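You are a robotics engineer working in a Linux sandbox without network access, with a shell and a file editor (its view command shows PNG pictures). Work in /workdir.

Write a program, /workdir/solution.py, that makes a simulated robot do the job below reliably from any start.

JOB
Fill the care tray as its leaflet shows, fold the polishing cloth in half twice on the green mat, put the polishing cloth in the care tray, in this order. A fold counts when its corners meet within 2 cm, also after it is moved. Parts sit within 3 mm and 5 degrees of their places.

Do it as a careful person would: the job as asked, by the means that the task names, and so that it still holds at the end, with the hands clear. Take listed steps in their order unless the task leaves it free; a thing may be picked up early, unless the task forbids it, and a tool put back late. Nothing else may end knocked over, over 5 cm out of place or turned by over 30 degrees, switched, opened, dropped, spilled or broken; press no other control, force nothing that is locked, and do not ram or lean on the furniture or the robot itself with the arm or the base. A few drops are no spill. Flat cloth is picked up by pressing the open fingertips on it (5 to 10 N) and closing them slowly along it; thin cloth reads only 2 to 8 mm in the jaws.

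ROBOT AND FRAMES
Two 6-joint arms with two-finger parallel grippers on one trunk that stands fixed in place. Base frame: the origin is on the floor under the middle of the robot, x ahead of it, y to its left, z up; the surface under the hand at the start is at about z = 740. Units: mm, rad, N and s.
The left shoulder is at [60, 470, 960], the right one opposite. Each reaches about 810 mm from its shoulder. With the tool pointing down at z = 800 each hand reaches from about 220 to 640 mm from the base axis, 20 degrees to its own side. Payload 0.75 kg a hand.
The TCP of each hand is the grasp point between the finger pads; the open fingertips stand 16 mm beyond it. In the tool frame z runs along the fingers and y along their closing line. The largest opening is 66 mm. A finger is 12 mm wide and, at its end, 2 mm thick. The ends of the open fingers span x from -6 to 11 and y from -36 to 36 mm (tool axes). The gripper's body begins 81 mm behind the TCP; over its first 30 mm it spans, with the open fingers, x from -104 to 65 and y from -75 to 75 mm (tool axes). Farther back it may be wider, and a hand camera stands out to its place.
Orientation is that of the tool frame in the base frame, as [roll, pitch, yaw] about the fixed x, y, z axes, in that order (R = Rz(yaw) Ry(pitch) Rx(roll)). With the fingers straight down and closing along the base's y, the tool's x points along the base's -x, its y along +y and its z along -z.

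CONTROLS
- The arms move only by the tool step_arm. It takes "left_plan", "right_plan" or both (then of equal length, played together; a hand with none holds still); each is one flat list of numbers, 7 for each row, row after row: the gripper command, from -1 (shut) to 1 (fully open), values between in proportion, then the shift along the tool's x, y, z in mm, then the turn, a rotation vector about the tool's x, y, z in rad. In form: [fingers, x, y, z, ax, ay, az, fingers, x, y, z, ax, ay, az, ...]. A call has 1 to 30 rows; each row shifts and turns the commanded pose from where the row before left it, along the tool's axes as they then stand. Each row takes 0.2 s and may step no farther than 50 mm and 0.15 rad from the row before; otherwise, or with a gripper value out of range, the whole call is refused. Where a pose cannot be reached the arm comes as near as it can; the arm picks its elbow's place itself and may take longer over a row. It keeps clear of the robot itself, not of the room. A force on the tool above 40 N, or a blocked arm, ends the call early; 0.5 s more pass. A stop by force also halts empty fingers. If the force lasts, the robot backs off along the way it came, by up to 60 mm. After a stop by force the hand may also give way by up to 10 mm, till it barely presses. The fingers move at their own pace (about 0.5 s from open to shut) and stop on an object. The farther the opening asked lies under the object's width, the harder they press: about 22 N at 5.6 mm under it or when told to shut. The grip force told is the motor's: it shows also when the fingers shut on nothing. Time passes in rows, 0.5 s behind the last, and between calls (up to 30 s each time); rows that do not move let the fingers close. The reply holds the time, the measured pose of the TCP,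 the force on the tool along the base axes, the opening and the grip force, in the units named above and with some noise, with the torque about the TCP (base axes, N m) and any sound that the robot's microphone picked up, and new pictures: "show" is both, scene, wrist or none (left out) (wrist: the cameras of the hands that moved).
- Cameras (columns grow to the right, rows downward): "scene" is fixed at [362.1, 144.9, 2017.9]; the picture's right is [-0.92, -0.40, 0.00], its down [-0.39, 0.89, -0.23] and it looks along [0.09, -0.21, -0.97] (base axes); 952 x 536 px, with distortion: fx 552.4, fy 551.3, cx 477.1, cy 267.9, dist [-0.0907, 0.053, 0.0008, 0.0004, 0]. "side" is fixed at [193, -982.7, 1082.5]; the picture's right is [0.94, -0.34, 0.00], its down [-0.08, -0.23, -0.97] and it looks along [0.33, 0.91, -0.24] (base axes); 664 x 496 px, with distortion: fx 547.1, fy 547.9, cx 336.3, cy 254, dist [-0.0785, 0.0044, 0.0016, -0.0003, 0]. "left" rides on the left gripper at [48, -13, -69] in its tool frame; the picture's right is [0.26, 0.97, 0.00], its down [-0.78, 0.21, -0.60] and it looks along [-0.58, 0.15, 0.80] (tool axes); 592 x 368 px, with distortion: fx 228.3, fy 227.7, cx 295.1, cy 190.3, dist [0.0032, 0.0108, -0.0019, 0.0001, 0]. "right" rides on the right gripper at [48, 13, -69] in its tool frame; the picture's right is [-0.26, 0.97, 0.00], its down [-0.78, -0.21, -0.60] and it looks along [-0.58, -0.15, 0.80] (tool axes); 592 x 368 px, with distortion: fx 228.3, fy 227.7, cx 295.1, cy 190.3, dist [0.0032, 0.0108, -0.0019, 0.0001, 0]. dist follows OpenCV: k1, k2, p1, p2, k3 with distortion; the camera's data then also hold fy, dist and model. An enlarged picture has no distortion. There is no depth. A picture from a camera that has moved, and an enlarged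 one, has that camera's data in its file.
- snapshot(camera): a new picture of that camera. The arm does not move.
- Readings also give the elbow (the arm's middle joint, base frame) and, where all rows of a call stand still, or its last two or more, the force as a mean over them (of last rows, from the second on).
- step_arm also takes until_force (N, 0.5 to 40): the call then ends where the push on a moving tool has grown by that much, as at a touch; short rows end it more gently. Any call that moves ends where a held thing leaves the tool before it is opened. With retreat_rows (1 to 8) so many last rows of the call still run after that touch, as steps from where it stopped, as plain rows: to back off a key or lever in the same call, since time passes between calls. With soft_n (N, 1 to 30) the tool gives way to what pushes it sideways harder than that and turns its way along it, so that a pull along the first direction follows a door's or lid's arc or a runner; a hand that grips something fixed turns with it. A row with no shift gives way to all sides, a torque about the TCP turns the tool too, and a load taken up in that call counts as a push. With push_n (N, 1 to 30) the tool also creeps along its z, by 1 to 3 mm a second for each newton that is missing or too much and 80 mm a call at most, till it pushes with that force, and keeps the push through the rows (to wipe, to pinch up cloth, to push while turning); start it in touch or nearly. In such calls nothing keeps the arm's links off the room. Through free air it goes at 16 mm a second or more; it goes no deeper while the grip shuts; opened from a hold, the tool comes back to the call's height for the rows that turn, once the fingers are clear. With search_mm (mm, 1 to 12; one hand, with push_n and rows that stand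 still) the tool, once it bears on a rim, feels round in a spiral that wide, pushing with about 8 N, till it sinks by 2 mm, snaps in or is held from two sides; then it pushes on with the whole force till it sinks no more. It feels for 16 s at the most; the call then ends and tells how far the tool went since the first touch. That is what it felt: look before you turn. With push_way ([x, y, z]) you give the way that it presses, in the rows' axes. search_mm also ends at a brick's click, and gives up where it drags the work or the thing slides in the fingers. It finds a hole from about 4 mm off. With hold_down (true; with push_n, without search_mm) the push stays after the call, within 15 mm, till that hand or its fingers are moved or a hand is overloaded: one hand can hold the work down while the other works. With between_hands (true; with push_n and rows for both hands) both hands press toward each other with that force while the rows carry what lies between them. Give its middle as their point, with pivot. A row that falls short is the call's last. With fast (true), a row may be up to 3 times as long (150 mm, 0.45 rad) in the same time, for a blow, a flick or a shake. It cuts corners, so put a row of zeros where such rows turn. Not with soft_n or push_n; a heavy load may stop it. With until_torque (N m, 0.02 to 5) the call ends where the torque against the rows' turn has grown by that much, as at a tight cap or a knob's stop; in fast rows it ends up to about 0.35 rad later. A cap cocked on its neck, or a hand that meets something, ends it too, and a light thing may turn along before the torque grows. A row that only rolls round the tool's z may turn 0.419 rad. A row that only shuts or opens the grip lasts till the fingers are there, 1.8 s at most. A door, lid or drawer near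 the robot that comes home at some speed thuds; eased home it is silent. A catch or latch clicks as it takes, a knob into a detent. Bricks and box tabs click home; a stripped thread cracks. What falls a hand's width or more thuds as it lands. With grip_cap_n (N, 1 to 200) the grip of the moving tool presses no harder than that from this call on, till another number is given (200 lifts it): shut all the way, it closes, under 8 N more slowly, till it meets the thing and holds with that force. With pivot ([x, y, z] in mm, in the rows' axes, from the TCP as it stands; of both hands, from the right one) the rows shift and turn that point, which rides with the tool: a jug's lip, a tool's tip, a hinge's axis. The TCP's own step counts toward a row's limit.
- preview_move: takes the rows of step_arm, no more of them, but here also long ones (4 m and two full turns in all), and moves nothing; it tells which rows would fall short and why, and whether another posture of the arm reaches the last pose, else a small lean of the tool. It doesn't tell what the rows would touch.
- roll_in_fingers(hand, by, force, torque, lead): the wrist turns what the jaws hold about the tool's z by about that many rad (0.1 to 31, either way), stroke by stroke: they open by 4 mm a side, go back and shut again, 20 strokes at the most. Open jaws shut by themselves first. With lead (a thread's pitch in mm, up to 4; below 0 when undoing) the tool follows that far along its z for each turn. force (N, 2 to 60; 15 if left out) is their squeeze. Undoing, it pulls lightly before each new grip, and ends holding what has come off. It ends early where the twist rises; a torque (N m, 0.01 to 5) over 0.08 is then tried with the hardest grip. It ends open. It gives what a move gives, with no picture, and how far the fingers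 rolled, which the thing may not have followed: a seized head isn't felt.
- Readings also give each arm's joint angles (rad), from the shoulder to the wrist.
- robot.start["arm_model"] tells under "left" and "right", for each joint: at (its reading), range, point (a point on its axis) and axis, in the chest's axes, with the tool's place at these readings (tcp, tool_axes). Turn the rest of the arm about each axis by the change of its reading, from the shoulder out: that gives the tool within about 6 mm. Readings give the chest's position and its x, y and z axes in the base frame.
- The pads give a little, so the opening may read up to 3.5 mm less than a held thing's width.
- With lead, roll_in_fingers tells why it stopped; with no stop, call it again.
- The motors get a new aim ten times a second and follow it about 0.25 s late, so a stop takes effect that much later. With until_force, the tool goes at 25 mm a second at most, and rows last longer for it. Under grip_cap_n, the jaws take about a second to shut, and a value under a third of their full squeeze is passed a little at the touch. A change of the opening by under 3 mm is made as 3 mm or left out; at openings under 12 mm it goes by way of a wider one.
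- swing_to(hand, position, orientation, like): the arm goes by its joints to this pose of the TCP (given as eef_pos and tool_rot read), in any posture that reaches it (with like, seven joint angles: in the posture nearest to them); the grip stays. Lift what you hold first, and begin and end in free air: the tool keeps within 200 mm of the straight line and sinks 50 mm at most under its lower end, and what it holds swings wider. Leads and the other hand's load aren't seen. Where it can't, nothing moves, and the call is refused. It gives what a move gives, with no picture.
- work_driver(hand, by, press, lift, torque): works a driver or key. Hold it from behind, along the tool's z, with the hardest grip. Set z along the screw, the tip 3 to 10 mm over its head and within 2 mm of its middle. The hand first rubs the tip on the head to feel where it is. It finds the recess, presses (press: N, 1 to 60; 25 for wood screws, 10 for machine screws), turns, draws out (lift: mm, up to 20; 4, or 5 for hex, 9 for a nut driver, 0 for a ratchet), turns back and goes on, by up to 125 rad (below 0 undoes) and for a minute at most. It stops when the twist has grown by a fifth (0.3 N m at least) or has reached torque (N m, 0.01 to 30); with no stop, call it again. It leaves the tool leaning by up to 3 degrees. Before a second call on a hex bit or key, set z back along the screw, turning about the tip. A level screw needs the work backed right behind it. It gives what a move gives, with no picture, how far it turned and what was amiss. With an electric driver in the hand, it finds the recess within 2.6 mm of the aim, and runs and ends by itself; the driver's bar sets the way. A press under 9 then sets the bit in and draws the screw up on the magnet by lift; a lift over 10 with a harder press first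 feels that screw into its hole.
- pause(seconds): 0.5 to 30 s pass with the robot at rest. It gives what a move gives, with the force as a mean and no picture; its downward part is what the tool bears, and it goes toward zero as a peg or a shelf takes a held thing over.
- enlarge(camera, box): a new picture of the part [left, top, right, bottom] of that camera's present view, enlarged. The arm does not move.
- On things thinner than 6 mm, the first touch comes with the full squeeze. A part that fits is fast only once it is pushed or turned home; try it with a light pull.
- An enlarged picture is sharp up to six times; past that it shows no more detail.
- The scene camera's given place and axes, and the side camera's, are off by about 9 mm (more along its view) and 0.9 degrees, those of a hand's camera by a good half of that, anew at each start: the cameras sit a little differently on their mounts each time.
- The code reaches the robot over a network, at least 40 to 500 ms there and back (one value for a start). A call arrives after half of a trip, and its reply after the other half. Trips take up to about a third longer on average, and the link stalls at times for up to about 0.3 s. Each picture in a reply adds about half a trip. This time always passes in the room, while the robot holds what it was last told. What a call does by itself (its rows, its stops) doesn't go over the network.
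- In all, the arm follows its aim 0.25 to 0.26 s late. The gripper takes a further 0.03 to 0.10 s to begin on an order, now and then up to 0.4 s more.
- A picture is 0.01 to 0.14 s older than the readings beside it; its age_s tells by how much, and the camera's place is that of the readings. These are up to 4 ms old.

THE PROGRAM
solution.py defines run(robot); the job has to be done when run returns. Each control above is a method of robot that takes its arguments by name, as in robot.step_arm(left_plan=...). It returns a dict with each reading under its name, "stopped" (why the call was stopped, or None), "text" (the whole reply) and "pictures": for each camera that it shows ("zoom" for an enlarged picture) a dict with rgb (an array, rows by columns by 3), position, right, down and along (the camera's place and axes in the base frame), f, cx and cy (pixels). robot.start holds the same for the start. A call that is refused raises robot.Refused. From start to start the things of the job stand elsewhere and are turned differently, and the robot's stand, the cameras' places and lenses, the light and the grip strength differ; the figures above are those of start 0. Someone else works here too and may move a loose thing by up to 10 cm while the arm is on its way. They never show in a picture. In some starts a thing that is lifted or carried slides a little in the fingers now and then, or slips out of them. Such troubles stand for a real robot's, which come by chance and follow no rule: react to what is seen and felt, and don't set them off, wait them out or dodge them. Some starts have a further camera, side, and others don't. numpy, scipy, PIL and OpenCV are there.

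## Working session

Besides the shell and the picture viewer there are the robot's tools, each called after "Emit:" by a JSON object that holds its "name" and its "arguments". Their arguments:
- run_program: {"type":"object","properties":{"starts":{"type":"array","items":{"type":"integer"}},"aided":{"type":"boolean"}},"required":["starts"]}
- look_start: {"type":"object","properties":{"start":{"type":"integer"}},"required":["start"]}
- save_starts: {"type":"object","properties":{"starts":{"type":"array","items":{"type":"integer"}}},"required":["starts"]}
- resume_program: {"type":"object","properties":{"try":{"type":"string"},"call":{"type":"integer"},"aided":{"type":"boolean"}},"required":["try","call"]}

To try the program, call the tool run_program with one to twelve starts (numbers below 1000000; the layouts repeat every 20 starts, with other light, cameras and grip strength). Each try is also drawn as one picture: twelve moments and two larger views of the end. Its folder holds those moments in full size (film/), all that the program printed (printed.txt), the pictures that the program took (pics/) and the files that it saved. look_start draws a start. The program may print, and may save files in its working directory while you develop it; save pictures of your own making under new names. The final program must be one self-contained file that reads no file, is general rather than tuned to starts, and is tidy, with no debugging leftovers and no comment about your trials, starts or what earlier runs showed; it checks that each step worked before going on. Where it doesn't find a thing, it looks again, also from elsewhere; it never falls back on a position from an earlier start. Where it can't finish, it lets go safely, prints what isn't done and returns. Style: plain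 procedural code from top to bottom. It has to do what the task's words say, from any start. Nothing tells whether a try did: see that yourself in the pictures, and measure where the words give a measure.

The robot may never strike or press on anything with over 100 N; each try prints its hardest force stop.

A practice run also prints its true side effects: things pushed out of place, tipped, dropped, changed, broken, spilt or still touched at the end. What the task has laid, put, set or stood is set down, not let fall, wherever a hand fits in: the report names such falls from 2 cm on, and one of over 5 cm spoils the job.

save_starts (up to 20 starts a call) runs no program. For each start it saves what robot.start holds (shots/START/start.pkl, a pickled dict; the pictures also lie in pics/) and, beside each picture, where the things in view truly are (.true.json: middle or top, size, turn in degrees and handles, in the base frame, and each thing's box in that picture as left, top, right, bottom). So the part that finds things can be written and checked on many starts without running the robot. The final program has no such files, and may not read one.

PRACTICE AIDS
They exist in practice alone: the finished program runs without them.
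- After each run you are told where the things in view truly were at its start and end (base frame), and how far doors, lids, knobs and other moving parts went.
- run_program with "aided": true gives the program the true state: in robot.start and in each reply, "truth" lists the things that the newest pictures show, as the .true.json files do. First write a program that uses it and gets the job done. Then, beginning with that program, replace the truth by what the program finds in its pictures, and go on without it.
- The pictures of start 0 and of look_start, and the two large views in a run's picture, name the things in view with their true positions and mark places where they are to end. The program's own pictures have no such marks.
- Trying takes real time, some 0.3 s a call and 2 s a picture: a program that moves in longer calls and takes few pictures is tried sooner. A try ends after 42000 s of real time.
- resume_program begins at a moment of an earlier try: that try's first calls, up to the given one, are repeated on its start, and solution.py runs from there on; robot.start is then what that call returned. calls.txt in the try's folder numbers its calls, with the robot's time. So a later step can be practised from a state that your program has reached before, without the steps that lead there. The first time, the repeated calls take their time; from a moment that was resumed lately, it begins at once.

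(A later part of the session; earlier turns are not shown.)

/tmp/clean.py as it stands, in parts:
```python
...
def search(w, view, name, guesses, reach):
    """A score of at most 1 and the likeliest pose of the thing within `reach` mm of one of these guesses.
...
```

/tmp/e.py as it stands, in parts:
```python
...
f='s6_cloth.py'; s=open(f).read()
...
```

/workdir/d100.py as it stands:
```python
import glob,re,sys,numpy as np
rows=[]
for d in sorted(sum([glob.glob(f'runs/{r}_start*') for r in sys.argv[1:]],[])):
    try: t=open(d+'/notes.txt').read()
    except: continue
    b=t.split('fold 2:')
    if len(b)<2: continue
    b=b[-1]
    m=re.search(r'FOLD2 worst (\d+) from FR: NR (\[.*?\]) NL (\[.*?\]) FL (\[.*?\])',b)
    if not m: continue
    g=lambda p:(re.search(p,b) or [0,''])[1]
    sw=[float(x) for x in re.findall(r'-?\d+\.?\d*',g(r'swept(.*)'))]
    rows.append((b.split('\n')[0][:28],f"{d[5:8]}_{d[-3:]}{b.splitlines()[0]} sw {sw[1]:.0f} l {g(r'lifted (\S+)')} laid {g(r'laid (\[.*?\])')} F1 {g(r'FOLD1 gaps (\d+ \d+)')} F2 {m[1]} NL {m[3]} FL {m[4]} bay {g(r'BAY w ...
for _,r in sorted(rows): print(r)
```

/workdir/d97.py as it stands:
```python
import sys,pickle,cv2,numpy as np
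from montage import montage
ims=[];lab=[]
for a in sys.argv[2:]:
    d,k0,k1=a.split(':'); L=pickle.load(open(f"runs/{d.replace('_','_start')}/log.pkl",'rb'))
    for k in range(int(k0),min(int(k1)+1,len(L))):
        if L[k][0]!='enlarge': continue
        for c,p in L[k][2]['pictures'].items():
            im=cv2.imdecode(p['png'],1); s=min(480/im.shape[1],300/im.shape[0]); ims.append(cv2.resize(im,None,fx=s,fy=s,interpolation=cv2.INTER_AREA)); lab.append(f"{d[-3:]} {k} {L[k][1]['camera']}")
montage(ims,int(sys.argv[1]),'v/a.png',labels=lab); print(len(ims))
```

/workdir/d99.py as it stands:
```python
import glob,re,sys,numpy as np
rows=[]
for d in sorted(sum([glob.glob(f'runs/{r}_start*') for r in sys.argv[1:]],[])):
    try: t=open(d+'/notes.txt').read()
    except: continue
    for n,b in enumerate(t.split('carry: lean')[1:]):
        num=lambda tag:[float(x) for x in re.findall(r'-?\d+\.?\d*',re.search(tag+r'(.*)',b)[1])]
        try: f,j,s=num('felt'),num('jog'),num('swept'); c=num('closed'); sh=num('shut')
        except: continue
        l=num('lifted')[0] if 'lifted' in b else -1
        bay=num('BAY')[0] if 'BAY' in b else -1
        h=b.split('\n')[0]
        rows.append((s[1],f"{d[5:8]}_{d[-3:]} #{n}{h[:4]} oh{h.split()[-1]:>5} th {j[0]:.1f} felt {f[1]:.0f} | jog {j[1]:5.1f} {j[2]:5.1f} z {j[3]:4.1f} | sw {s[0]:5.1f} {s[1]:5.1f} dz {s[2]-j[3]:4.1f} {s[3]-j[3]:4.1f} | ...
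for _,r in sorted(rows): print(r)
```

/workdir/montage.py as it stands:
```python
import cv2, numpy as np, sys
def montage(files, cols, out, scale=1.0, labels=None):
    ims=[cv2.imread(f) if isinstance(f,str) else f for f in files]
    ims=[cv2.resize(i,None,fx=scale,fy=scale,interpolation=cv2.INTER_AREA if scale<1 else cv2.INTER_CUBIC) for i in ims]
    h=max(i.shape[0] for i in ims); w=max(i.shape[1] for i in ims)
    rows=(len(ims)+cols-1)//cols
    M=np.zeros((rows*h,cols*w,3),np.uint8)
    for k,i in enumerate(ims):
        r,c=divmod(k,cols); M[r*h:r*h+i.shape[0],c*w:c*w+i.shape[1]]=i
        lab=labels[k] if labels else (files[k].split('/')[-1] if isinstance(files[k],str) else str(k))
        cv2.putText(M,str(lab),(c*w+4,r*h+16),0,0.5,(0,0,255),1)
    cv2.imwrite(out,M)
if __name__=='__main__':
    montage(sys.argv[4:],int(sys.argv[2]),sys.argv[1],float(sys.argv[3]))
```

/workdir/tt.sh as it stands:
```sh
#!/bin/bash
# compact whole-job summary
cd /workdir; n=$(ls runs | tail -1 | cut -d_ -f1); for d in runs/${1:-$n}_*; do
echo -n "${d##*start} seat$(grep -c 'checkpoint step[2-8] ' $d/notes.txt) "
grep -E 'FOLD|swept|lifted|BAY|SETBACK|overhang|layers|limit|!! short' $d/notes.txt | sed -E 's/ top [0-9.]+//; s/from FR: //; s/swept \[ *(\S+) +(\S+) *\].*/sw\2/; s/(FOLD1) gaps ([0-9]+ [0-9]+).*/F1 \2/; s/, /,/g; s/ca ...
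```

Emit:
{"name": "run_program", "arguments": {"starts": [540,560,541,542,544,545,547,548,550,553,556,558], "aided": true}}

```text
start 540: the program ran to its end; ended at 790 s after 347 calls; force stops 0; side effects: none; picture: runs/121_start540/film.png
truly, at the start (base frame, mm): polish tin middle [408.0, 77.0, 759.0], turned 51.0 degrees; oil bottle middle [417.0, 250.0, 784.0], turned 156.0 degrees; wax brush middle [477.0, 109.0, 781.0], turned 90.0 degrees; beech touch up pen middle [550.0, 120.0, 792.0], turned -90.0 degrees; white touch up pen middle [550.0, 200.0, 792.0], turned -90.0 degrees; beech filler stick middle [453.0, 163.0, 770.0], turned -42.0 degrees; white filler stick middle [630.0, 123.0, 770.0], turned 21.0 degrees; polishing cloth middle [532.0, -113.0, 744.0], its own corners [[380.0, 14.0, 743.0], [397.0, -263.0, 743.0], [683.0, -231.0, 743.0], [668.0, 24.0, 743.0]], 94% lying open; green mat top [520.0, -115.0, 742.0], turned -90.0 degrees; care tray top [576.0, -420.0, 744.0], turned -90.0 degrees; care tray middle [520.0, -420.0, 755.0], turned -90.0 degrees; small drawer box middle [620.0, 480.0, 762.0], turned -90.0 degrees
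truly, at the end (base frame, mm): polish tin middle [398.0, -352.0, 764.0], turned -62.0 degrees; oil bottle middle [447.0, -399.0, 790.0], turned 113.0 degrees; wax brush middle [382.0, -415.0, 787.0], turned 11.0 degrees; beech touch up pen middle [451.0, -455.0, 794.0], turned -124.0 degrees; white touch up pen middle [449.0, -499.0, 794.0], turned -131.0 degrees; beech filler stick middle [395.0, -454.0, 776.0], turned -90.0 degrees; white filler stick middle [395.0, -499.0, 776.0], turned -90.0 degrees; polishing cloth middle [570.0, -429.0, 748.0], its own corners [[642.0, -496.0, 750.0], [630.0, -494.0, 745.0], [624.0, -499.0, 746.0], [640.0, -502.0, 748.0]], 27% lying open; green mat top [520.0, -115.0, 742.0], turned -90.0 degrees; care tray top [576.0, -419.0, 744.0], turned -90.0 degrees; riser side middle [415.0, -730.0, 780.0], turned 90.0 degrees; riser divider middle [485.0, -730.0, 780.0], turned 90.0 degrees; care tray middle [520.0, -419.0, 755.0], turned -90.0 degrees; riser side middle [555.0, -730.0, 780.0], turned 90.0 degrees
The parts and the folded cloth are in the tray.
cpu 51.4

start 560: the program ran to its end; ended at 714 s after 345 calls; force stops 0; side effects: none; picture: runs/121_start560/film.png
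truly, at the start (base frame, mm): polish tin middle [408.0, 77.0, 759.0], turned 51.0 degrees; oil bottle middle [417.0, 250.0, 784.0], turned 156.0 degrees; wax brush middle [477.0, 109.0, 781.0], turned 90.0 degrees; beech touch up pen middle [550.0, 120.0, 792.0], turned -90.0 degrees; white touch up pen middle [550.0, 200.0, 792.0], turned -90.0 degrees; beech filler stick middle [453.0, 163.0, 770.0], turned -42.0 degrees; white filler stick middle [630.0, 123.0, 770.0], turned 21.0 degrees; polishing cloth middle [532.0, -113.0, 744.0], its own corners [[380.0, 14.0, 743.0], [397.0, -263.0, 743.0], [683.0, -231.0, 743.0], [668.0, 24.0, 743.0]], 94% lying open; green mat top [520.0, -115.0, 742.0], turned -90.0 degrees; care tray top [576.0, -420.0, 744.0], turned -90.0 degrees; care tray middle [520.0, -420.0, 755.0], turned -90.0 degrees
truly, at the end (base frame, mm): polish tin middle [397.0, -354.0, 764.0], turned 22.0 degrees; oil bottle middle [446.0, -400.0, 790.0], turned 91.0 degrees; wax brush middle [382.0, -417.0, 787.0], turned 43.0 degrees; beech touch up pen middle [451.0, -456.0, 794.0], turned -128.0 degrees; white touch up pen middle [451.0, -500.0, 794.0], turned -137.0 degrees; beech filler stick middle [395.0, -456.0, 776.0], turned -90.0 degrees; white filler stick middle [396.0, -499.0, 776.0], turned -90.0 degrees; polishing cloth middle [575.0, -437.0, 748.0], its own corners [[645.0, -499.0, 751.0], [636.0, -508.0, 745.0], [638.0, -510.0, 747.0], [644.0, -503.0, 749.0]], 27% lying open; green mat top [520.0, -115.0, 742.0], turned -90.0 degrees; care tray top [576.0, -420.0, 744.0], turned -90.0 degrees; riser side middle [415.0, -730.0, 780.0], turned 90.0 degrees; riser divider middle [485.0, -730.0, 780.0], turned 90.0 degrees;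 care tray middle [520.0, -420.0, 755.0], turned -90.0 degrees; riser side middle [555.0, -730.0, 780.0], turned 90.0 degrees
The parts and the folded cloth are in the tray.
cpu 51.0

start 541: the program ran to its end; ended at 830 s after 410 calls; force stops 0; side effects: none; picture: runs/121_start541/film.png
truly, at the start (base frame, mm): polish tin middle [390.0, 226.0, 758.0], turned -56.0 degrees; oil bottle middle [627.0, 172.0, 784.0], turned 140.0 degrees; wax brush middle [643.0, 236.0, 781.0], turned -105.0 degrees; beech touch up pen middle [500.0, 170.0, 792.0], turned -90.0 degrees; white touch up pen middle [500.0, 250.0, 792.0], turned -90.0 degrees; beech filler stick middle [301.0, 187.0, 770.0], turned 121.0 degrees; white filler stick middle [412.0, 150.0, 770.0], turned -106.0 degrees; polishing cloth middle [482.0, -29.0, 744.0], its own corners [[330.0, 98.0, 743.0], [348.0, -179.0, 743.0], [633.0, -147.0, 743.0], [618.0, 108.0, 743.0]], 94% lying open; green mat top [470.0, -65.0, 742.0], turned -90.0 degrees; care tray top [526.0, -370.0, 744.0], turned -90.0 degrees; small drawer box middle [570.0, 530.0, 762.0], turned -90.0 degrees
truly, at the end (base frame, mm): polish tin middle [347.0, -305.0, 764.0], turned -98.0 degrees; oil bottle middle [396.0, -349.0, 790.0], turned 52.0 degrees; wax brush middle [332.0, -367.0, 787.0], turned 144.0 degrees; beech touch up pen middle [399.0, -406.0, 794.0], turned -125.0 degrees; white touch up pen middle [399.0, -450.0, 794.0], turned -110.0 degrees; beech filler stick middle [345.0, -406.0, 776.0], turned 91.0 degrees; white filler stick middle [345.0, -450.0, 776.0], turned -90.0 degrees; polishing cloth middle [526.0, -357.0, 754.0], its own corners [[594.0, -440.0, 752.0],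 [606.0, -248.0, 768.0], [582.0, -433.0, 745.0], [600.0, -448.0, 745.0]], 34% lying open; green mat top [470.0, -65.0, 742.0], turned -90.0 degrees; care tray top [526.0, -370.0, 744.0], turned -90.0 degrees; riser side middle [365.0, -680.0, 780.0], turned 90.0 degrees; riser divider middle [435.0, -680.0, 780.0], turned 90.0 degrees; riser side middle [505.0, -680.0, 780.0], turned 90.0 degrees; care tray middle [470.0, -370.0, 755.0], turned -90.0 degrees; small drawer box middle [570.0, 530.0, 762.0], turned -90.0 degrees
Trying again: the white stick does not sit in its hole.
Trying again: the left hand may hold only the upper layer.
Trying again: the cloth is still folded twice.
Stopped: the folded cloth is out of reach. Not done: putting it in the tray.
cpu 55.0

start 542: the program ran to its end; ended at 790 s after 352 calls; force stops 0; side effects: none; picture: runs/121_start542/film.png
truly, at the start (base frame, mm): polish tin middle [659.0, 257.0, 758.0], turned -84.0 degrees; oil bottle middle [430.0, 317.0, 784.0], turned -110.0 degrees; wax brush middle [576.0, 201.0, 781.0], turned 81.0 degrees; beech touch up pen middle [500.0, 220.0, 792.0], turned -90.0 degrees; white touch up pen middle [500.0, 300.0, 792.0], turned -90.0 degrees; beech filler stick middle [585.0, 294.0, 770.0], turned -67.0 degrees; white filler stick middle [360.0, 213.0, 770.0], turned 85.0 degrees; polishing cloth middle [479.0, -26.0, 745.0], its own corners [[321.0, 93.0, 743.0], [353.0, -183.0, 743.0], [636.0, -136.0, 743.0], [608.0, 118.0, 743.0]], 94% lying open; green mat top [470.0, -15.0, 742.0], turned -90.0 degrees; care tray top [526.0, -320.0, 744.0], turned -90.0 degrees; care tray middle [470.0, -320.0, 755.0], turned -90.0 degrees
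truly, at the end (base frame, mm): polish tin middle [349.0, -254.0, 764.0], turned -142.0 degrees; oil bottle middle [397.0, -301.0, 790.0], turned 177.0 degrees; wax brush middle [333.0, -315.0, 787.0], turned 33.0 degrees; beech touch up pen middle [400.0, -356.0, 794.0], turned -146.0 degrees; white touch up pen middle [400.0, -401.0, 794.0], turned -124.0 degrees; beech filler stick middle [346.0, -357.0, 776.0], turned -90.0 degrees; white filler stick middle [346.0, -401.0, 776.0], turned 90.0 degrees; polishing cloth middle [526.0, -330.0, 748.0], its own corners [[591.0, -393.0, 752.0], [588.0, -402.0, 745.0], [592.0, -403.0, 747.0], [590.0, -398.0, 750.0]], 26% lying open; green mat top [470.0, -15.0, 742.0], turned -90.0 degrees; care tray top [527.0, -320.0, 744.0], turned -90.0 degrees; riser side middle [365.0, -630.0, 780.0], turned 90.0 degrees; riser divider middle [435.0, -630.0, 780.0], turned 90.0 degrees; riser side middle [505.0, -630.0, 780.0], turned 90.0 degrees; care tray middle [471.0, -320.0, 755.0], turned -90.0 degrees; small drawer box middle [570.0, 580.0, 762.0], turned -90.0 degrees
The parts and the folded cloth are in the tray.
cpu 51.5

start 544: the program ran to its end; ended at 757 s after 357 calls; force stops 0; side effects: none; picture: runs/121_start544/film.png
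truly, at the start (base frame, mm): polish tin middle [411.0, 280.0, 758.0], turned -16.0 degrees; oil bottle middle [305.0, 204.0, 784.0], turned 141.0 degrees; wax brush middle [626.0, 303.0, 781.0], turned -102.0 degrees; beech touch up pen middle [500.0, 220.0, 792.0], turned -90.0 degrees; white touch up pen middle [500.0, 300.0, 792.0], turned -90.0 degrees; beech filler stick middle [534.0, 290.0, 770.0], turned -53.0 degrees; white filler stick middle [345.0, 358.0, 770.0], turned 68.0 degrees; polishing cloth middle [478.0, -18.0, 744.0], its own corners [[334.0, 118.0, 743.0], [335.0, -160.0, 743.0], [621.0, -145.0, 743.0], [622.0, 111.0, 743.0]], 94% lying open; green mat top [470.0, -15.0, 742.0], turned -90.0 degrees; care tray top [526.0, -320.0, 744.0], turned -90.0 degrees; care tray middle [470.0, -320.0, 755.0], turned -90.0 degrees
truly, at the end (base frame, mm): polish tin middle [346.0, -254.0, 764.0], turned -72.0 degrees; oil bottle middle [394.0, -300.0, 790.0], turned 96.0 degrees; wax brush middle [331.0, -316.0, 787.0], turned -178.0 degrees; beech touch up pen middle [400.0, -356.0, 794.0], turned -134.0 degrees; white touch up pen middle [399.0, -402.0, 794.0], turned -128.0 degrees; beech filler stick middle [344.0, -357.0, 776.0], turned -90.0 degrees; white filler stick middle [344.0, -401.0, 776.0], turned 90.0 degrees; polishing cloth middle [523.0, -337.0, 748.0], its own corners [[590.0, -399.0, 752.0], [590.0, -406.0, 745.0], [590.0, -407.0, 747.0], [588.0, -405.0, 750.0]], 26% lying open; green mat top [470.0, -15.0, 742.0], turned -90.0 degrees; care tray top [525.0, -321.0, 744.0], turned -90.0 degrees; riser side middle [365.0, -630.0, 780.0], turned 90.0 degrees; riser divider middle [435.0, -630.0, 780.0], turned 90.0 degrees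; riser side middle [505.0, -630.0, 780.0], turned 90.0 degrees; small drawer box middle [570.0, 580.0, 762.0], turned -90.0 degrees; care tray middle [469.0, -321.0, 755.0], turned -90.0 degrees
The parts and the folded cloth are in the tray.
cpu 46.6

start 545: the program ran to its end; ended at 892 s after 363 calls; force stops 0; side effects: none; picture: runs/121_start545/film.png
truly, at the start (base frame, mm): polish tin middle [612.0, 318.0, 758.0], turned -7.0 degrees; oil bottle middle [294.0, 393.0, 784.0], turned -30.0 degrees; wax brush middle [376.0, 254.0, 781.0], turned -67.0 degrees; beech touch up pen middle [450.0, 220.0, 792.0], turned -90.0 degrees; white touch up pen middle [450.0, 300.0, 792.0], turned -90.0 degrees; beech filler stick middle [528.0, 281.0, 770.0], turned -44.0 degrees; white filler stick middle [427.0, 367.0, 770.0], turned -178.0 degrees; polishing cloth middle [425.0, -5.0, 744.0], its own corners [[283.0, 133.0, 743.0], [280.0, -144.0, 743.0], [566.0, -134.0, 743.0], [571.0, 121.0, 743.0]], 93% lying open; green mat top [420.0, -15.0, 742.0], turned -90.0 degrees; care tray top [476.0, -320.0, 744.0], turned -90.0 degrees; small drawer box middle [520.0, 580.0, 762.0], turned -90.0 degrees; care tray middle [420.0, -320.0, 755.0], turned -90.0 degrees
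truly, at the end (base frame, mm): polish tin middle [298.0, -254.0, 764.0], turned -61.0 degrees; oil bottle middle [347.0, -300.0, 790.0], turned -141.0 degrees; wax brush middle [282.0, -316.0, 787.0], turned -136.0 degrees; beech touch up pen middle [350.0, -356.0, 794.0], turned -131.0 degrees; white touch up pen middle [349.0, -400.0, 794.0], turned -126.0 degrees; beech filler stick middle [296.0, -356.0, 776.0], turned -90.0 degrees; white filler stick middle [295.0, -400.0, 776.0], turned 89.0 degrees; polishing cloth middle [477.0, -340.0, 747.0], its own corners [[544.0, -404.0, 752.0], [544.0, -408.0, 746.0], [541.0, -412.0, 748.0], [541.0, -411.0, 750.0]], 26% lying open; green mat top [420.0, -15.0, 742.0], turned -90.0 degrees; care tray top [476.0, -320.0, 744.0], turned -90.0 degrees; riser side middle [315.0, -630.0, 780.0], turned 90.0 degrees; riser divider middle [385.0, -630.0, 780.0], turned 90.0 degrees; riser side middle [455.0, -630.0, 780.0], turned 90.0 degrees; small drawer box middle [520.0, 580.0, 762.0], turned -90.0 degrees; care tray middle [420.0, -320.0, 755.0], turned -90.0 degrees; riser back middle [615.0, -710.0, 780.0], turned -90.0 degrees
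The parts and the folded cloth are in the tray.
cpu 50.1

start 547: the program ran to its end; ended at 794 s after 398 calls; force stops 0; side effects: none; picture: runs/121_start547/film.png
truly, at the start (base frame, mm): polish tin middle [297.0, 352.0, 758.0], turned -122.0 degrees; oil bottle middle [494.0, 353.0, 784.0], turned -66.0 degrees; wax brush middle [673.0, 273.0, 781.0], turned -173.0 degrees; beech touch up pen middle [450.0, 270.0, 792.0], turned -90.0 degrees; white touch up pen middle [450.0, 350.0, 792.0], turned -90.0 degrees; beech filler stick middle [375.0, 408.0, 770.0], turned 78.0 degrees; white filler stick middle [295.0, 229.0, 770.0], turned 102.0 degrees; polishing cloth middle [425.0, 51.0, 744.0], its own corners [[266.0, 169.0, 743.0], [299.0, -106.0, 743.0], [582.0, -58.0, 743.0], [553.0, 196.0, 743.0]], 94% lying open; green mat top [420.0, 35.0, 742.0], turned -90.0 degrees; care tray top [476.0, -270.0, 744.0], turned -90.0 degrees; care tray middle [420.0, -270.0, 755.0], turned -90.0 degrees
truly, at the end (base frame, mm): polish tin middle [297.0, -204.0, 764.0], turned 165.0 degrees; oil bottle middle [347.0, -249.0, 790.0], turned -123.0 degrees; wax brush middle [283.0, -267.0, 787.0], turned 105.0 degrees; beech touch up pen middle [350.0, -304.0, 794.0], turned -136.0 degrees; white touch up pen middle [351.0, -349.0, 794.0], turned -132.0 degrees; beech filler stick middle [295.0, -307.0, 776.0], turned 91.0 degrees; white filler stick middle [296.0, -350.0, 776.0], turned 90.0 degrees; polishing cloth middle [472.0, -276.0, 749.0], its own corners [[553.0, -332.0, 760.0], [538.0, -337.0, 745.0], [542.0, -332.0, 747.0], [534.0, -352.0, 745.0]], 28% lying open; green mat top [420.0, 35.0, 742.0], turned -90.0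 degrees; care tray top [476.0, -270.0, 744.0], turned -90.0 degrees; riser side middle [315.0, -580.0, 780.0], turned 90.0 degrees; riser divider middle [385.0, -580.0, 780.0], turned 90.0 degrees; riser side middle [455.0, -580.0, 780.0], turned 90.0 degrees; small drawer box middle [520.0, 630.0, 762.0], turned -90.0 degrees; care tray middle [420.0, -270.0, 755.0], turned -90.0 degrees; riser back middle [615.0, -660.0, 780.0], turned -90.0 degrees
Trying again: the left hand may hold only the upper layer.
The parts and the folded cloth are in the tray.
cpu 50.7

start 548: the program ran to its end; ended at 734 s after 357 calls; force stops 0; side effects: none; picture: runs/121_start548/film.png
truly, at the start (base frame, mm): polish tin middle [384.0, 371.0, 758.0], turned 94.0 degrees; oil bottle middle [541.0, 319.0, 784.0], turned -16.0 degrees; wax brush middle [461.0, 475.0, 781.0], turned 172.0 degrees; beech touch up pen middle [500.0, 320.0, 792.0], turned -90.0 degrees; white touch up pen middle [500.0, 400.0, 792.0], turned -90.0 degrees; beech filler stick middle [667.0, 292.0, 770.0], turned 77.0 degrees; white filler stick middle [645.0, 460.0, 770.0], turned -85.0 degrees; polishing cloth middle [481.0, 89.0, 744.0], its own corners [[327.0, 214.0, 743.0], [349.0, -63.0, 743.0], [634.0, -27.0, 743.0], [615.0, 228.0, 743.0]], 94% lying open; green mat top [470.0, 85.0, 742.0], turned -90.0 degrees; care tray top [526.0, -220.0, 744.0], turned -90.0 degrees; care tray middle [470.0, -220.0, 755.0], turned -90.0 degrees
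truly, at the end (base frame, mm): polish tin middle [347.0, -155.0, 764.0], turned 32.0 degrees; oil bottle middle [396.0, -201.0, 790.0], turned -71.0 degrees; wax brush middle [332.0, -217.0, 787.0], turned 67.0 degrees; beech touch up pen middle [399.0, -256.0, 794.0], turned -145.0 degrees; white touch up pen middle [399.0, -301.0, 794.0], turned -147.0 degrees; beech filler stick middle [345.0, -256.0, 776.0], turned 89.0 degrees; white filler stick middle [345.0, -301.0, 776.0], turned -90.0 degrees; polishing cloth middle [520.0, -230.0, 748.0], its own corners [[590.0, -298.0, 753.0], [590.0, -288.0, 745.0], [590.0, -290.0, 747.0], [585.0, -307.0, 749.0]], 26% lying open; green mat top [470.0, 85.0, 742.0], turned -90.0 degrees; care tray top [526.0, -220.0, 744.0], turned -90.0 degrees; riser side middle [365.0, -530.0, 780.0], turned 90.0 degrees; riser divider middle [435.0, -530.0, 780.0], turned 90.0 degrees; riser side middle [505.0, -530.0, 780.0], turned 90.0 degrees; small drawer box middle [570.0, 680.0, 762.0], turned -90.0 degrees
The parts and the folded cloth are in the tray.
cpu 48.5

start 550: the program ran to its end; ended at 803 s after 381 calls; force stops 0; side effects: none; picture: runs/121_start550/film.png
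truly, at the start (base frame, mm): polish tin middle [328.0, 380.0, 758.0], turned -175.0 degrees; oil bottle middle [584.0, 407.0, 784.0], turned 143.0 degrees; wax brush middle [694.0, 265.0, 781.0], turned 14.0 degrees; beech touch up pen middle [500.0, 270.0, 792.0], turned -90.0 degrees; white touch up pen middle [500.0, 350.0, 792.0], turned -90.0 degrees; beech filler stick middle [383.0, 291.0, 770.0], turned -90.0 degrees; white filler stick middle [324.0, 458.0, 770.0], turned 32.0 degrees; polishing cloth middle [482.0, 60.0, 744.0], its own corners [[338.0, 196.0, 743.0], [339.0, -82.0, 743.0], [625.0, -67.0, 743.0], [626.0, 188.0, 743.0]], 95% lying open; green mat top [470.0, 35.0, 742.0], turned -90.0 degrees; care tray top [526.0, -270.0, 744.0], turned -90.0 degrees; care tray middle [470.0, -270.0, 755.0], turned -90.0 degrees
truly, at the end (base frame, mm): polish tin middle [349.0, -204.0, 764.0], turned 147.0 degrees; oil bottle middle [396.0, -250.0, 790.0], turned 55.0 degrees; wax brush middle [332.0, -265.0, 787.0], turned -87.0 degrees; beech touch up pen middle [399.0, -306.0, 794.0], turned -134.0 degrees; white touch up pen middle [399.0, -351.0, 794.0], turned -149.0 degrees; beech filler stick middle [345.0, -306.0, 776.0], turned -91.0 degrees; white filler stick middle [345.0, -350.0, 776.0], turned -90.0 degrees; polishing cloth middle [523.0, -282.0, 748.0], its own corners [[591.0, -346.0, 751.0], [585.0, -349.0, 745.0], [583.0, -354.0, 746.0], [589.0, -352.0, 749.0]], 27% lying open; green mat top [470.0, 35.0, 742.0], turned -90.0 degrees; care tray top [526.0, -270.0, 744.0], turned -90.0 degrees; riser side middle [365.0, -580.0, 780.0], turned 90.0 degrees; riser divider middle [435.0, -580.0, 780.0], turned 90.0 degrees; riser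 side middle [505.0, -580.0, 780.0], turned 90.0 degrees; small drawer box middle [570.0, 630.0, 762.0], turned -90.0 degrees; care tray middle [470.0, -270.0, 755.0], turned -90.0 degrees
Trying again: the white stick slipped out of the left hand.
The parts and the folded cloth are in the tray.
cpu 57.0

start 553: the program ran to its end; ended at 814 s after 362 calls; force stops 0; side effects: none; picture: runs/121_start553/film.png
truly, at the start (base frame, mm): polish tin middle [644.0, 268.0, 758.0], turned -165.0 degrees; oil bottle middle [691.0, 182.0, 784.0], turned -3.0 degrees; wax brush middle [467.0, 283.0, 781.0], turned -112.0 degrees; beech touch up pen middle [550.0, 220.0, 792.0], turned -90.0 degrees; white touch up pen middle [550.0, 300.0, 792.0], turned -90.0 degrees; beech filler stick middle [399.0, 352.0, 770.0], turned -49.0 degrees; white filler stick middle [613.0, 351.0, 770.0], turned -53.0 degrees; polishing cloth middle [528.0, -30.0, 744.0], its own corners [[375.0, 96.0, 743.0], [394.0, -181.0, 743.0], [679.0, -147.0, 743.0], [664.0, 108.0, 743.0]], 94% lying open; green mat top [520.0, -15.0, 742.0], turned -90.0 degrees; care tray top [576.0, -320.0, 744.0], turned -90.0 degrees; care tray middle [520.0, -320.0, 755.0], turned -90.0 degrees
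truly, at the end (base frame, mm): polish tin middle [397.0, -255.0, 764.0], turned -157.0 degrees; oil bottle middle [445.0, -301.0, 790.0], turned -94.0 degrees; wax brush middle [383.0, -317.0, 787.0], turned -147.0 degrees; beech touch up pen middle [449.0, -356.0, 794.0], turned -141.0 degrees; white touch up pen middle [450.0, -400.0, 794.0], turned -150.0 degrees; beech filler stick middle [394.0, -357.0, 776.0], turned -89.0 degrees; white filler stick middle [395.0, -400.0, 776.0], turned -90.0 degrees; polishing cloth middle [573.0, -326.0, 751.0], its own corners [[635.0, -394.0, 752.0], [630.0, -396.0, 745.0], [632.0, -403.0, 747.0], [632.0, -399.0, 750.0]], 26% lying open; green mat top [520.0, -15.0, 742.0], turned -90.0 degrees; care tray top [576.0, -320.0, 744.0], turned -90.0 degrees; riser side middle [415.0, -630.0, 780.0], turned 90.0 degrees; riser divider middle [485.0, -630.0, 780.0], turned 90.0 degrees; riser side middle [555.0, -630.0, 780.0], turned 90.0 degrees; care tray middle [520.0, -320.0, 755.0], turned -90.0 degrees; small drawer box middle [620.0, 580.0, 762.0], turned -90.0 degrees
The parts and the folded cloth are in the tray.
cpu 51.0

start 556: the program ran to its end; ended at 833 s after 362 calls; force stops 0; side effects: none; picture: runs/121_start556/film.png
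truly, at the start (base frame, mm): polish tin middle [367.0, 372.0, 758.0], turned 59.0 degrees; oil bottle middle [636.0, 325.0, 784.0], turned 17.0 degrees; wax brush middle [593.0, 218.0, 781.0], turned -108.0 degrees; beech touch up pen middle [500.0, 220.0, 792.0], turned -90.0 degrees; white touch up pen middle [500.0, 300.0, 792.0], turned -90.0 degrees; beech filler stick middle [320.0, 290.0, 770.0], turned 153.0 degrees; white filler stick middle [435.0, 239.0, 770.0], turned 122.0 degrees; polishing cloth middle [474.0, -17.0, 744.0], its own corners [[310.0, 94.0, 743.0], [356.0, -180.0, 743.0], [636.0, -119.0, 743.0], [595.0, 133.0, 743.0]], 94% lying open; green mat top [470.0, -15.0, 742.0], turned -90.0 degrees; care tray top [526.0, -320.0, 744.0], turned -90.0 degrees; care tray middle [470.0, -320.0, 755.0], turned -90.0 degrees; small drawer box middle [570.0, 580.0, 762.0], turned -90.0 degrees
truly, at the end (base frame, mm): polish tin middle [349.0, -255.0, 764.0], turned 9.0 degrees; oil bottle middle [397.0, -299.0, 790.0], turned -78.0 degrees; wax brush middle [332.0, -315.0, 787.0], turned 159.0 degrees; beech touch up pen middle [399.0, -356.0, 794.0], turned -133.0 degrees; white touch up pen middle [401.0, -401.0, 794.0], turned -131.0 degrees; beech filler stick middle [345.0, -356.0, 776.0], turned 91.0 degrees; white filler stick middle [346.0, -401.0, 776.0], turned 90.0 degrees; polishing cloth middle [524.0, -335.0, 748.0], its own corners [[593.0, -395.0, 752.0], [593.0, -401.0, 745.0], [594.0, -403.0, 747.0], [591.0, -401.0, 750.0]], 27% lying open; green mat top [470.0, -15.0, 742.0], turned -90.0 degrees; care tray top [526.0, -320.0, 744.0], turned -90.0 degrees; riser side middle [365.0, -630.0, 780.0], turned 90.0 degrees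; riser divider middle [435.0, -630.0, 780.0], turned 90.0 degrees; riser side middle [505.0, -630.0, 780.0], turned 90.0 degrees; small drawer box middle [570.0, 580.0, 762.0], turned -90.0 degrees; care tray middle [470.0, -320.0, 755.0], turned -90.0 degrees
Trying again: the polish tin does not sit in its hole.
The parts and the folded cloth are in the tray.
cpu 48.1

start 558: the program ran to its end; ended at 736 s after 365 calls; force stops 0; side effects: none; picture: runs/121_start558/film.png
truly, at the start (base frame, mm): polish tin middle [388.0, 251.0, 758.0], turned -76.0 degrees; oil bottle middle [570.0, 280.0, 784.0], turned 42.0 degrees; wax brush middle [352.0, 337.0, 781.0], turned -122.0 degrees; beech touch up pen middle [500.0, 220.0, 792.0], turned -90.0 degrees; white touch up pen middle [500.0, 300.0, 792.0], turned -90.0 degrees; beech filler stick middle [466.0, 256.0, 770.0], turned 161.0 degrees; white filler stick middle [566.0, 382.0, 770.0], turned -94.0 degrees; polishing cloth middle [467.0, 8.0, 744.0], its own corners [[305.0, 122.0, 743.0], [346.0, -153.0, 743.0], [627.0, -97.0, 743.0], [591.0, 157.0, 743.0]], 94% lying open; green mat top [470.0, -15.0, 742.0], turned -90.0 degrees; care tray top [526.0, -320.0, 744.0], turned -90.0 degrees; care tray middle [470.0, -320.0, 755.0], turned -90.0 degrees
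truly, at the end (base frame, mm): polish tin middle [347.0, -254.0, 764.0], turned -111.0 degrees; oil bottle middle [396.0, -301.0, 790.0], turned 44.0 degrees; wax brush middle [332.0, -315.0, 787.0], turned -38.0 degrees; beech touch up pen middle [400.0, -354.0, 794.0], turned -136.0 degrees; white touch up pen middle [400.0, -399.0, 794.0], turned -134.0 degrees; beech filler stick middle [344.0, -356.0, 776.0], turned 90.0 degrees; white filler stick middle [346.0, -400.0, 776.0], turned -90.0 degrees; polishing cloth middle [526.0, -340.0, 748.0], its own corners [[596.0, -401.0, 752.0], [597.0, -407.0, 746.0], [594.0, -409.0, 747.0], [594.0, -407.0, 750.0]], 26% lying open; green mat top [470.0, -15.0, 742.0], turned -90.0 degrees; care tray top [526.0, -320.0, 744.0], turned -90.0 degrees; riser side middle [365.0, -630.0, 780.0], turned 90.0 degrees; riser divider middle [435.0, -630.0, 780.0], turned 90.0 degrees; riser side middle [505.0, -630.0, 780.0], turned 90.0 degrees; small drawer box middle [570.0, 580.0, 762.0], turned -90.0 degrees; care tray middle [470.0, -320.0, 755.0], turned -90.0 degrees
Trying again: the wax brush is not where it was.
The parts and the folded cloth are in the tray.
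cpu 54.9
```

```bash
cd /workdir && ./tt.sh; python3 d100.py 121 | sed 's/  */ /g'; python3 d99.py 121
```

```text
540 seat7 F1 2 4 sw32.2 l4.9 24 F2 9 [1,2,-1] [2,3,8] [3,-3,3] sh[0 0] ap 6.8 | oh 2.8 sw36.4 l3.8 24 BAY 19 [6,5,-1] [18,3,4] [16,-3,2] 
541 seat7 !white stick does not sit in its hole 259 F1 26 9 sw36.1 l2.6 26 !left hand may hold only the upper layer 327 sw41.5 l2.6 28 F1 49 5 F2 30 [1,6,-2] [-16,8,15] [5,-8,1] sh[13. -9.] ap 29.6 F2 sq16 25 [1,6,-1] [-3,-1,15] [13,-13,0] sh[ 7. -2.] ap 19.3 F2 sq18 26 [1,6,-1] [0,0,17] [14,-13,0] sh[ 4. -1.] ap 16.5 | oh 0.4 sw34.1 l3.3 9 BAY 201 [23,185,23] [12,-7,7] [18,-15,0] !cloth is still folded twice 408 Stopped: the folded cloth is out of reach. Not done: putting it in the tray. 
542 seat7 F1 2 3 sw39.2 l5.1 23 F1 5 3 F2 14 [0,-3,-2] [-6,5,8] [-6,-1,5] sh[ 0. -5.] ap 10.9 | oh -2.1 sw36.9 l3.9 33 BAY 12 [-4,1,-2] [-1,10,5] [-2,5,3] 
544 seat7  SHORT F1 2 2 sw37.4 l4.8 34 F1 5 1 F2 15 [-1,-1,-1] [-8,4,11] [-7,-2,5] sh[ 0. -3.] ap 9.5 | oh -0.8 sw38. l7.3 13 BAY 10 [0,1,-2] [0,8,5] [-2,2,3] 
545 seat7 F1 2 3 sw36.3 l5.2 21 F1 5 3 F2 12 [2,0,-2] [-4,3,8] [-3,-3,4] sh[ 0. -2.] ap 7.0 | oh -1.2 sw36.9 l8.2 33 BAY 9 [3,4,-2] [3,8,4] [0,1,2] 
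547 seat7 F1 16 11 sw33.1 l2.4 17 !left hand may hold only the upper layer 314 sw34.2 l3.7 7 F1 42 13 F2 31 [-1,-12,-2] [-9,11,15] [-23,-13,2] sh[ 12. -11.] ap 31.1 F2 sq16 33 [-4,-12,-2] [11,3,12] [-9,-20,-1] sh[ 0. -4.] ap 18.2 F2 sq18 30 [-4,-11,-2] [7,-4,12] [-12,-23,-2] sh[0 0] ap 14.6 | oh 0.2 sw33.7 l3.7 25 BAY 31 [-4,-5,-2] [11,0,13] [-8,-20,-2] 
548 seat7 F1 3 3 sw36.4 l4.2 30 F1 8 6 F2 17 [-1,-6,-2] [-5,3,8] [-6,-14,7] sh[ 0. -7.] ap 17.2 F2 sq16 21 [3,0,-2] [-7,-1,10] [-7,-16,8] sh[ 2. -1.] ap 13.8 | oh -0.5 sw28.7 l3.4 30 BAY 20 [0,2,-2] [0,-8,6] [-5,-17,2] 
550 seat7 !white stick slipped out of the left hand 240 F1 3 2 sw37.8 l4.1 27 F1 8 4 F2 14 [0,-2,-2] [-10,4,6] [-4,-3,3] sh[ 3. -3.] ap 13.1 F2 sq16 13 [0,-2,-2] [-6,2,9] [-4,-3,3] sh[0 0] ap 8.0 | oh -1.8 sw36.1 l3.7 18 BAY 12 [2,5,-1] [8,8,5] [6,2,3] 
553 seat7 F1 2 2 sw31. l4.5 33 F1 5 3 F2 12 [2,0,-1] [-5,5,8] [-6,-1,5] sh[ 0. -3.] ap 10.1 | oh -1.6 sw35.3 l3.4 33 BAY 11 [-2,7,-2] [3,9,5] [0,4,3] 
556 seat7 !polish tin does not sit in its hole 80 F1 2 2 sw32.1 l4.5 33 F1 4 2 F2 14 [0,0,-2] [-7,6,8] [-8,0,4] sh[ 0. -3.] ap 10.5 | oh -1.8 sw36.2 l3.6 33 BAY 9 [-1,2,-2] [-1,8,5] [-3,2,3] 
558 seat7 !wax brush is not where it was 99 SHORT SHORT SHORT F1 2 2 sw34.2 l4.9 33 F1 4 2 F2 13 [1,0,-2] [-4,6,8] [-5,0,4] sh[ 0. -3.] ap 9.2 | oh -1.6 sw37.9 l7.0 16 BAY 10 [3,2,-1] [2,8,5] [0,2,3] 
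560 seat7 F1 2 4 sw38.1 l4.8 33 F2 13 [0,2,-2] [1,6,10] [2,2,3] sh[ 0. -3.] ap 7.3 | oh -0.8 sw38.6 l4.8 33 BAY 14 [-2,2,-2] [7,11,4] [6,7,2] 
121_548 left lean 0 tilt 0 pull 30 length 288 sw 36 l 4.2 laid [1. 0. 1.] F1 8 6 F2 17 NL [-5, 3, 8] FL [-6, -14, 7] bay 20
121_550 left lean 0 tilt 0 pull 60 length 288 sw 38 l 4.1 laid [ 0. 1. -1.] F1 8 4 F2 14 NL [-10, 4, 6] FL [-4, -3, 3] bay 12
121_553 left lean 0 tilt 12 pull 90 length 289 sw 31 l 4.5 laid [1. 1. 0.] F1 5 3 F2 12 NL [-5, 5, 8] FL [-6, -1, 5] bay 11
121_545 left lean 0 tilt 18 pull 30 length 287 sw 36 l 5.2 laid [2. 0. 1.] F1 5 3 F2 12 NL [-4, 3, 8] FL [-3, -3, 4] bay 9
121_541 left lean 0 tilt 24 pull 90 length 281 sw 42 l 2.6 laid [ 2. 1. -0.] F1 49 5 F2 30 NL [-16, 8, 15] FL [5, -8, 1] bay 201
121_547 left lean 0 tilt 6 pull 30 length 292 sw 34 l 3.7 laid [ 1. 1. -1.] F1 42 13 F2 31 NL [-9, 11, 15] FL [-23, -13, 2] bay 31
121_542 left lean 0 tilt 6 pull 90 length 289 sw 39 l 5.1 laid [ 0. 2. -1.] F1 5 3 F2 14 NL [-6, 5, 8] FL [-6, -1, 5] bay 12
121_544 left lean 0 tilt 6 pull 90 length 288 sw 37 l 4.8 laid [-2. -1. -0.] F1 5 1 F2 15 NL [-8, 4, 11] FL [-7, -2, 5] bay 10
121_556 left lean 0 tilt 6 pull 90 length 288 sw 32 l 4.5 laid [-0. 2. -0.] F1 4 2 F2 14 NL [-7, 6, 8] FL [-8, 0, 4] bay 9
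121_558 left lean 0 tilt 6 pull 90 length 287 sw 34 l 4.9 laid [1. 1. 1.] F1 4 2 F2 13 NL [-4, 6, 8] FL [-5, 0, 4] bay 10
121_540 right lean 24 tilt 0 pull 0 length 288 sw 32 l 4.9 laid [-0. -2. -1.] F1 F2 9 NL [2, 3, 8] FL [3, -3, 3] bay 19
121_560 right lean 24 tilt 0 pull 0 length 288 sw 38 l 4.8 laid [ 2. 1. -2.] F1 F2 13 NL [1, 6, 10] FL [2, 2, 3] bay 14
121_548 #0 0.0 oh -0.5 th 2.7 felt 40 | jog  -0.1  37.2 z  0.6 | sw  17.4  28.7 dz  4.3  7.3 | cl 11.7 sh 3.6 l 3.4 bay 20.0 
121_547 #0 0.0 oh  0.2 th 2.9 felt 40 | jog  -1.3  37.5 z  1.1 | sw  20.3  33.7 dz  0.4  5.3 | cl 14.3 sh 3.7 l 3.7 bay 31.0 
121_541 #0 0.0 oh  0.4 th 3.7 felt 40 | jog  -1.6  36.6 z  2.1 | sw  20.7  34.1 dz  0.6  6.1 | cl 14.5 sh 4.0 l 3.3 bay 201.0 
121_553 #0 0.0 oh -1.6 th 2.8 felt 42 | jog  -0.9  37.8 z  0.7 | sw  22.4  35.3 dz  0.5  5.3 | cl 13.8 sh 3.6 l 3.4 bay 11.0 
121_550 #0 0.0 oh -1.8 th 2.2 felt 44 | jog   4.3  41.5 z  1.6 | sw  23.7  36.1 dz  3.3  5.8 | cl 12.6 sh 3.7 l 3.7 bay 12.0 
121_556 #0 0.0 oh -1.8 th 2.6 felt 41 | jog   0.8  38.8 z  1.2 | sw  23.3  36.2 dz  0.1  4.8 | cl 13.7 sh 3.6 l 3.6 bay 9.0 
121_540 #0 0.0 oh  2.8 th 3.0 felt 42 | jog   1.6  39.4 z  0.6 | sw  23.2  36.4 dz  0.4  5.4 | cl 14.2 sh 4.1 l 3.8 bay 19.0 
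121_542 #0 0.0 oh -2.1 th 2.6 felt 43 | jog   3.4  41.2 z  1.5 | sw  24.4  36.9 dz  0.1  4.6 | cl 13.3 sh 3.9 l 3.9 bay 12.0 
121_545 #0 0.0 oh -1.2 th 3.1 felt 42 | jog  -1.9  36.3 z  0.4 | sw  24.5  36.9 dz  0.6  5.2 | cl 13.2 sh 8.2 l 8.2 bay 9.0 
121_558 #0 0.0 oh -1.6 th 2.7 felt 42 | jog  -1.0  37.6 z  0.7 | sw  26.4  37.9 dz  0.1  4.4 | cl 12.2 sh 7.3 l 7.0 bay 10.0 
121_544 #0 0.0 oh -0.8 th 2.5 felt 40 | jog   0.6  38.7 z  1.8 | sw  23.8  38.0 dz  0.0  5.0 | cl 15.0 sh 7.5 l 7.3 bay 10.0 
121_560 #0 0.0 oh -0.8 th 3.1 felt 43 | jog   4.3  41.6 z  1.1 | sw  25.5  38.6 dz  0.6  5.6 | cl 14.1 sh 4.8 l 4.8 bay 14.0 
```

```bash
cd /workdir; for s in 541 547 548 542; do echo == $s; sed -n '/checkpoint step9/,/checkpoint step10/p' runs/121_start$s/notes.txt | cut -c1-170; done; for s in 521 527; do echo == $s; sed -n '/checkpoint step9/,/checkpoint step10/p' runs/116_start$s/notes.txt | cut -c1-170; done
```

```text
== 541
checkpoint step9 after call 268
   cloth [[-141, 161], [-123, -114], [162, -81], [146, 171]] area 767
   plan [-6.55 10.    0.  ] 39.0 [0, 16]
   plan [-6.55 20.    0.  ] 39.0 [0, 16]
   plan [-6.55  0.    0.  ] 45.0 [0, 16]
   plan [ -6.55 -10.     0.  ] 45.0 [0, 16]
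   plan [ -6.55 -20.     0.  ] 51.0 [0, 24]
   outside 0
   land left [-1.9  2.9]
   land left [ 0.3 -2.4]
   land left [ 0.4 -1.1]
   closed 2.3 10
   weak 2.3 10.1
   shut 2.0 25
   land right [-0.8 -0.8]
   closed 2.3 11
   weak 2.3 10.7
   shut 2.0 25
   hang 247.6 [2.0, 25.4, 2.0, 24.9]
   HANG near, far [116, 130, 135, 132]
   cloth [[-160, 147], [-165, -137], [-24, -137], [-24, 148]] area 403
FOLD1 gaps 26 9 [-24, 9, 0] [1, 9, -2] top 769.0
checkpoint step10 after call 299
== 547
checkpoint step9 after call 259
   cloth [[-153, 134], [-119, -141], [162, -93], [133, 160]] area 770
   plan [41.73 10.    0.  ] 27.0 [16, 8]
   plan [41.73 20.    0.  ] 21.0 [16, 8]
   plan [41.73  0.    0.  ] 24.0 [16, 8]
   plan [ 41.73 -10.     0.  ] 24.0 [16, 8]
   outside 0
   land left [-0.4  2.2]
   closed 2.6 4
   shut 2.2 25
   land right [-1.6 -3.5]
   land right [1.5 4. ]
   land right [ 0.8 -0.3]
   closed 2.6 7
   weak 2.4 5.7
   shut 2.2 22
   hang 238.6 [2.2, 25.0, 2.2, 20.5]
   HANG near, far [147, 110, 135, 133]
   cloth [[-121, 159], [-118, -126], [25, -126], [4, 170]] area 401
FOLD1 gaps 16 11 [10, -11, -7] [0, -11, -2] top 760.0
checkpoint step10 after call 289
== 548
checkpoint step9 after call 260
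   cloth [[-143, 126], [-121, -148], [163, -111], [144, 143]] area 770
   plan [-7.26 10.    0.  ] 15.0 [inf, 0]
   plan [-7.26 20.    0.  ] 12.0 [inf, 0]
   plan [-7.26  0.    0.  ] 15.0 [inf, 0]
   plan [ -7.26 -10.     0.  ] 15.0 [16, 0]
   plan [ -7.26 -20.     0.  ] 18.0 [16, 0]
   outside 0
   land left [-0.8  0.8]
   closed 2.6 6
   weak 2.6 6.0
   shut 2.1 24
   land right [ 0.9 -0.8]
   closed 7.8 3
   shut 2.1 23
   hang 249.4 [2.1, 23.5, 2.1, 23.2]
   HANG near, far [133, 131, 132, 131]
   cloth [[-168, 134], [-165, -154], [-24, -151], [-26, 136]] area 416
FOLD1 gaps 3 3 [0, -2, -2] [-2, -2, -1] top 751.0
checkpoint step10 after call 285
== 542
checkpoint step9 after call 267
   cloth [[-149, 106], [-117, -169], [164, -121], [137, 133]] area 774
   plan [-3.69 10.    0.  ] 27.0 [8, 8]
   plan [-3.69 20.    0.  ] 27.0 [8, 8]
   plan [-3.69  0.    0.  ] 33.0 [8, 8]
   plan [ -3.69 -10.     0.  ] 33.0 [8, 16]
   plan [ -3.69 -20.     0.  ] 39.0 [8, 16]
   outside 0
   land left [-2.4  1.7]
   closed 2.3 13
   weak 2.3 12.8
   shut 2.0 31
   land right [-0.4 -3.7]
   land right [0.3 1. ]
   closed 2.3 15
   weak 2.3 14.3
   shut 2.0 30
   hang 246.1 [2.0, 30.7, 2.0, 30.1]
   HANG near, far [130, 127, 134, 132]
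   cloth [[-164, 156], [-165, -133], [-23, -131], [-23, 157]] area 420
FOLD1 gaps 2 3 [0, -1, -2] [0, -2, -2] top 750.0
checkpoint step10 after call 296
== 521
checkpoint step9 after call 260
   cloth [[-141, 162], [-123, -114], [162, -81], [147, 172]] area 771
   plan [-6.69 10.    0.  ] 39.0 [0, 16]
   plan [-6.69 20.    0.  ] 39.0 [0, 16]
   plan [-6.69  0.    0.  ] 45.0 [0, 16]
   plan [ -6.69 -10.     0.  ] 45.0 [0, 16]
   plan [ -6.69 -20.     0.  ] 51.0 [0, 24]
   outside 0
   land left [-0.1  0.7]
   !! 268 stopped in row 12 (left hand): the held thing left the tool; the commanded pose is now the measured one
   closed 2.6 6
   weak 2.6 5.5
   shut 2.0 33
   land right [1.4 2.1]
   closed 2.6 9
   weak 2.6 8.8
   shut 2.3 27
   hang 248.9 [2.0, 32.9, 2.3, 26.4]
   HANG near, far [133, 131, 134, 132]
   cloth [[-172, 152], [-165, -134], [-23, -131], [-29, 156]] area 418
FOLD1 gaps 2 2 [0, -1, -2] [-1, -1, -2] top 746.0
checkpoint step10 after call 286
== 527
checkpoint step9 after call 259
   cloth [[-155, 133], [-121, -141], [160, -93], [131, 160]] area 771
   plan [41.3 10.   0. ] 27.0 [16, 8]
   plan [41.3 20.   0. ] 21.0 [16, 8]
   plan [41.3  0.   0. ] 27.0 [16, 8]
   plan [ 41.3 -10.    0. ] 24.0 [16, 8]
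   plan [ 41.3 -20.    0. ] 30.0 [8, 16]
   outside 0
   land left [-0.2  1.4]
   closed 2.3 16
   shut 2.3 16
   land right [-1.  -1.1]
   closed 2.0 33
   shut 2.0 33
   hang 243.9 [2.3, 15.2, 2.0, 32.9]
   HANG near, far [133, 131, 135, 134]
   cloth [[-119, 166], [-121, -122], [22, -121], [23, 165]] area 419
FOLD1 gaps 3 2 [-1, -2, -2] [-1, -1, -2] top 747.0
checkpoint step10 after call 282
```

```bash
cd /workdir && python3 - <<'E'
import glob,re,numpy as np
n=0
for d in sorted(glob.glob('runs/*_start*')):
    if int(d[5:8])<85: continue
    try: t=open(d+'/notes.txt').read()
    except: continue
    if 'HANG' not in t: continue
    b=t[t.index('plan ['):t.index('HANG')]
    h=eval(re.search(r'HANG near, far (.*)',t)[1]); f=re.search(r'FOLD1 gaps (\d+) (\d+)',t)
    if not f: continue
    n+=1
    if max(int(f[1]),int(f[2]))>5 or max(abs(h[0]-h[1]),abs(h[2]-h[3]))>6:
        print(d[5:],h,f[1],f[2],' '.join(x.strip()[:26] for x in b.splitlines() if re.match(r'\s+(land|closed|shut|!!|hang)',x)).replace('  ',' '))
print(n)
E
python3 d97.py 3 121_541:270:300 121_547:261:290 121_542:290:296
```

```text
085_start184 [114, 132, 135, 133] 28 6 land left [-1.1 2.5] land left [ 1.5 -1.9] !! 62 stopped in row 12 (l shut 2.2 33 land right [ 0.9 -2. ] shut 1.9 33 hang 247.8 [1.9, 33.0, 1.9
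121_start541 [116, 130, 135, 132] 26 9 land left [-1.9 2.9] land left [ 0.3 -2.4] land left [ 0.4 -1.1] closed 2.3 10 shut 2.0 25 land right [-0.8 -0.8] closed 2.3 11 shut 2.0 25 hang 247.6 [2.0, 25.4, 2.0
121_start547 [147, 110, 135, 133] 16 11 land left [-0.4 2.2] closed 2.6 4 shut 2.2 25 land right [-1.6 -3.5] land right [1.5 4. ] land right [ 0.8 -0.3] closed 2.6 7 shut 2.2 22 hang 238.6 [2.2, 25.0, 2.2
100
9
```

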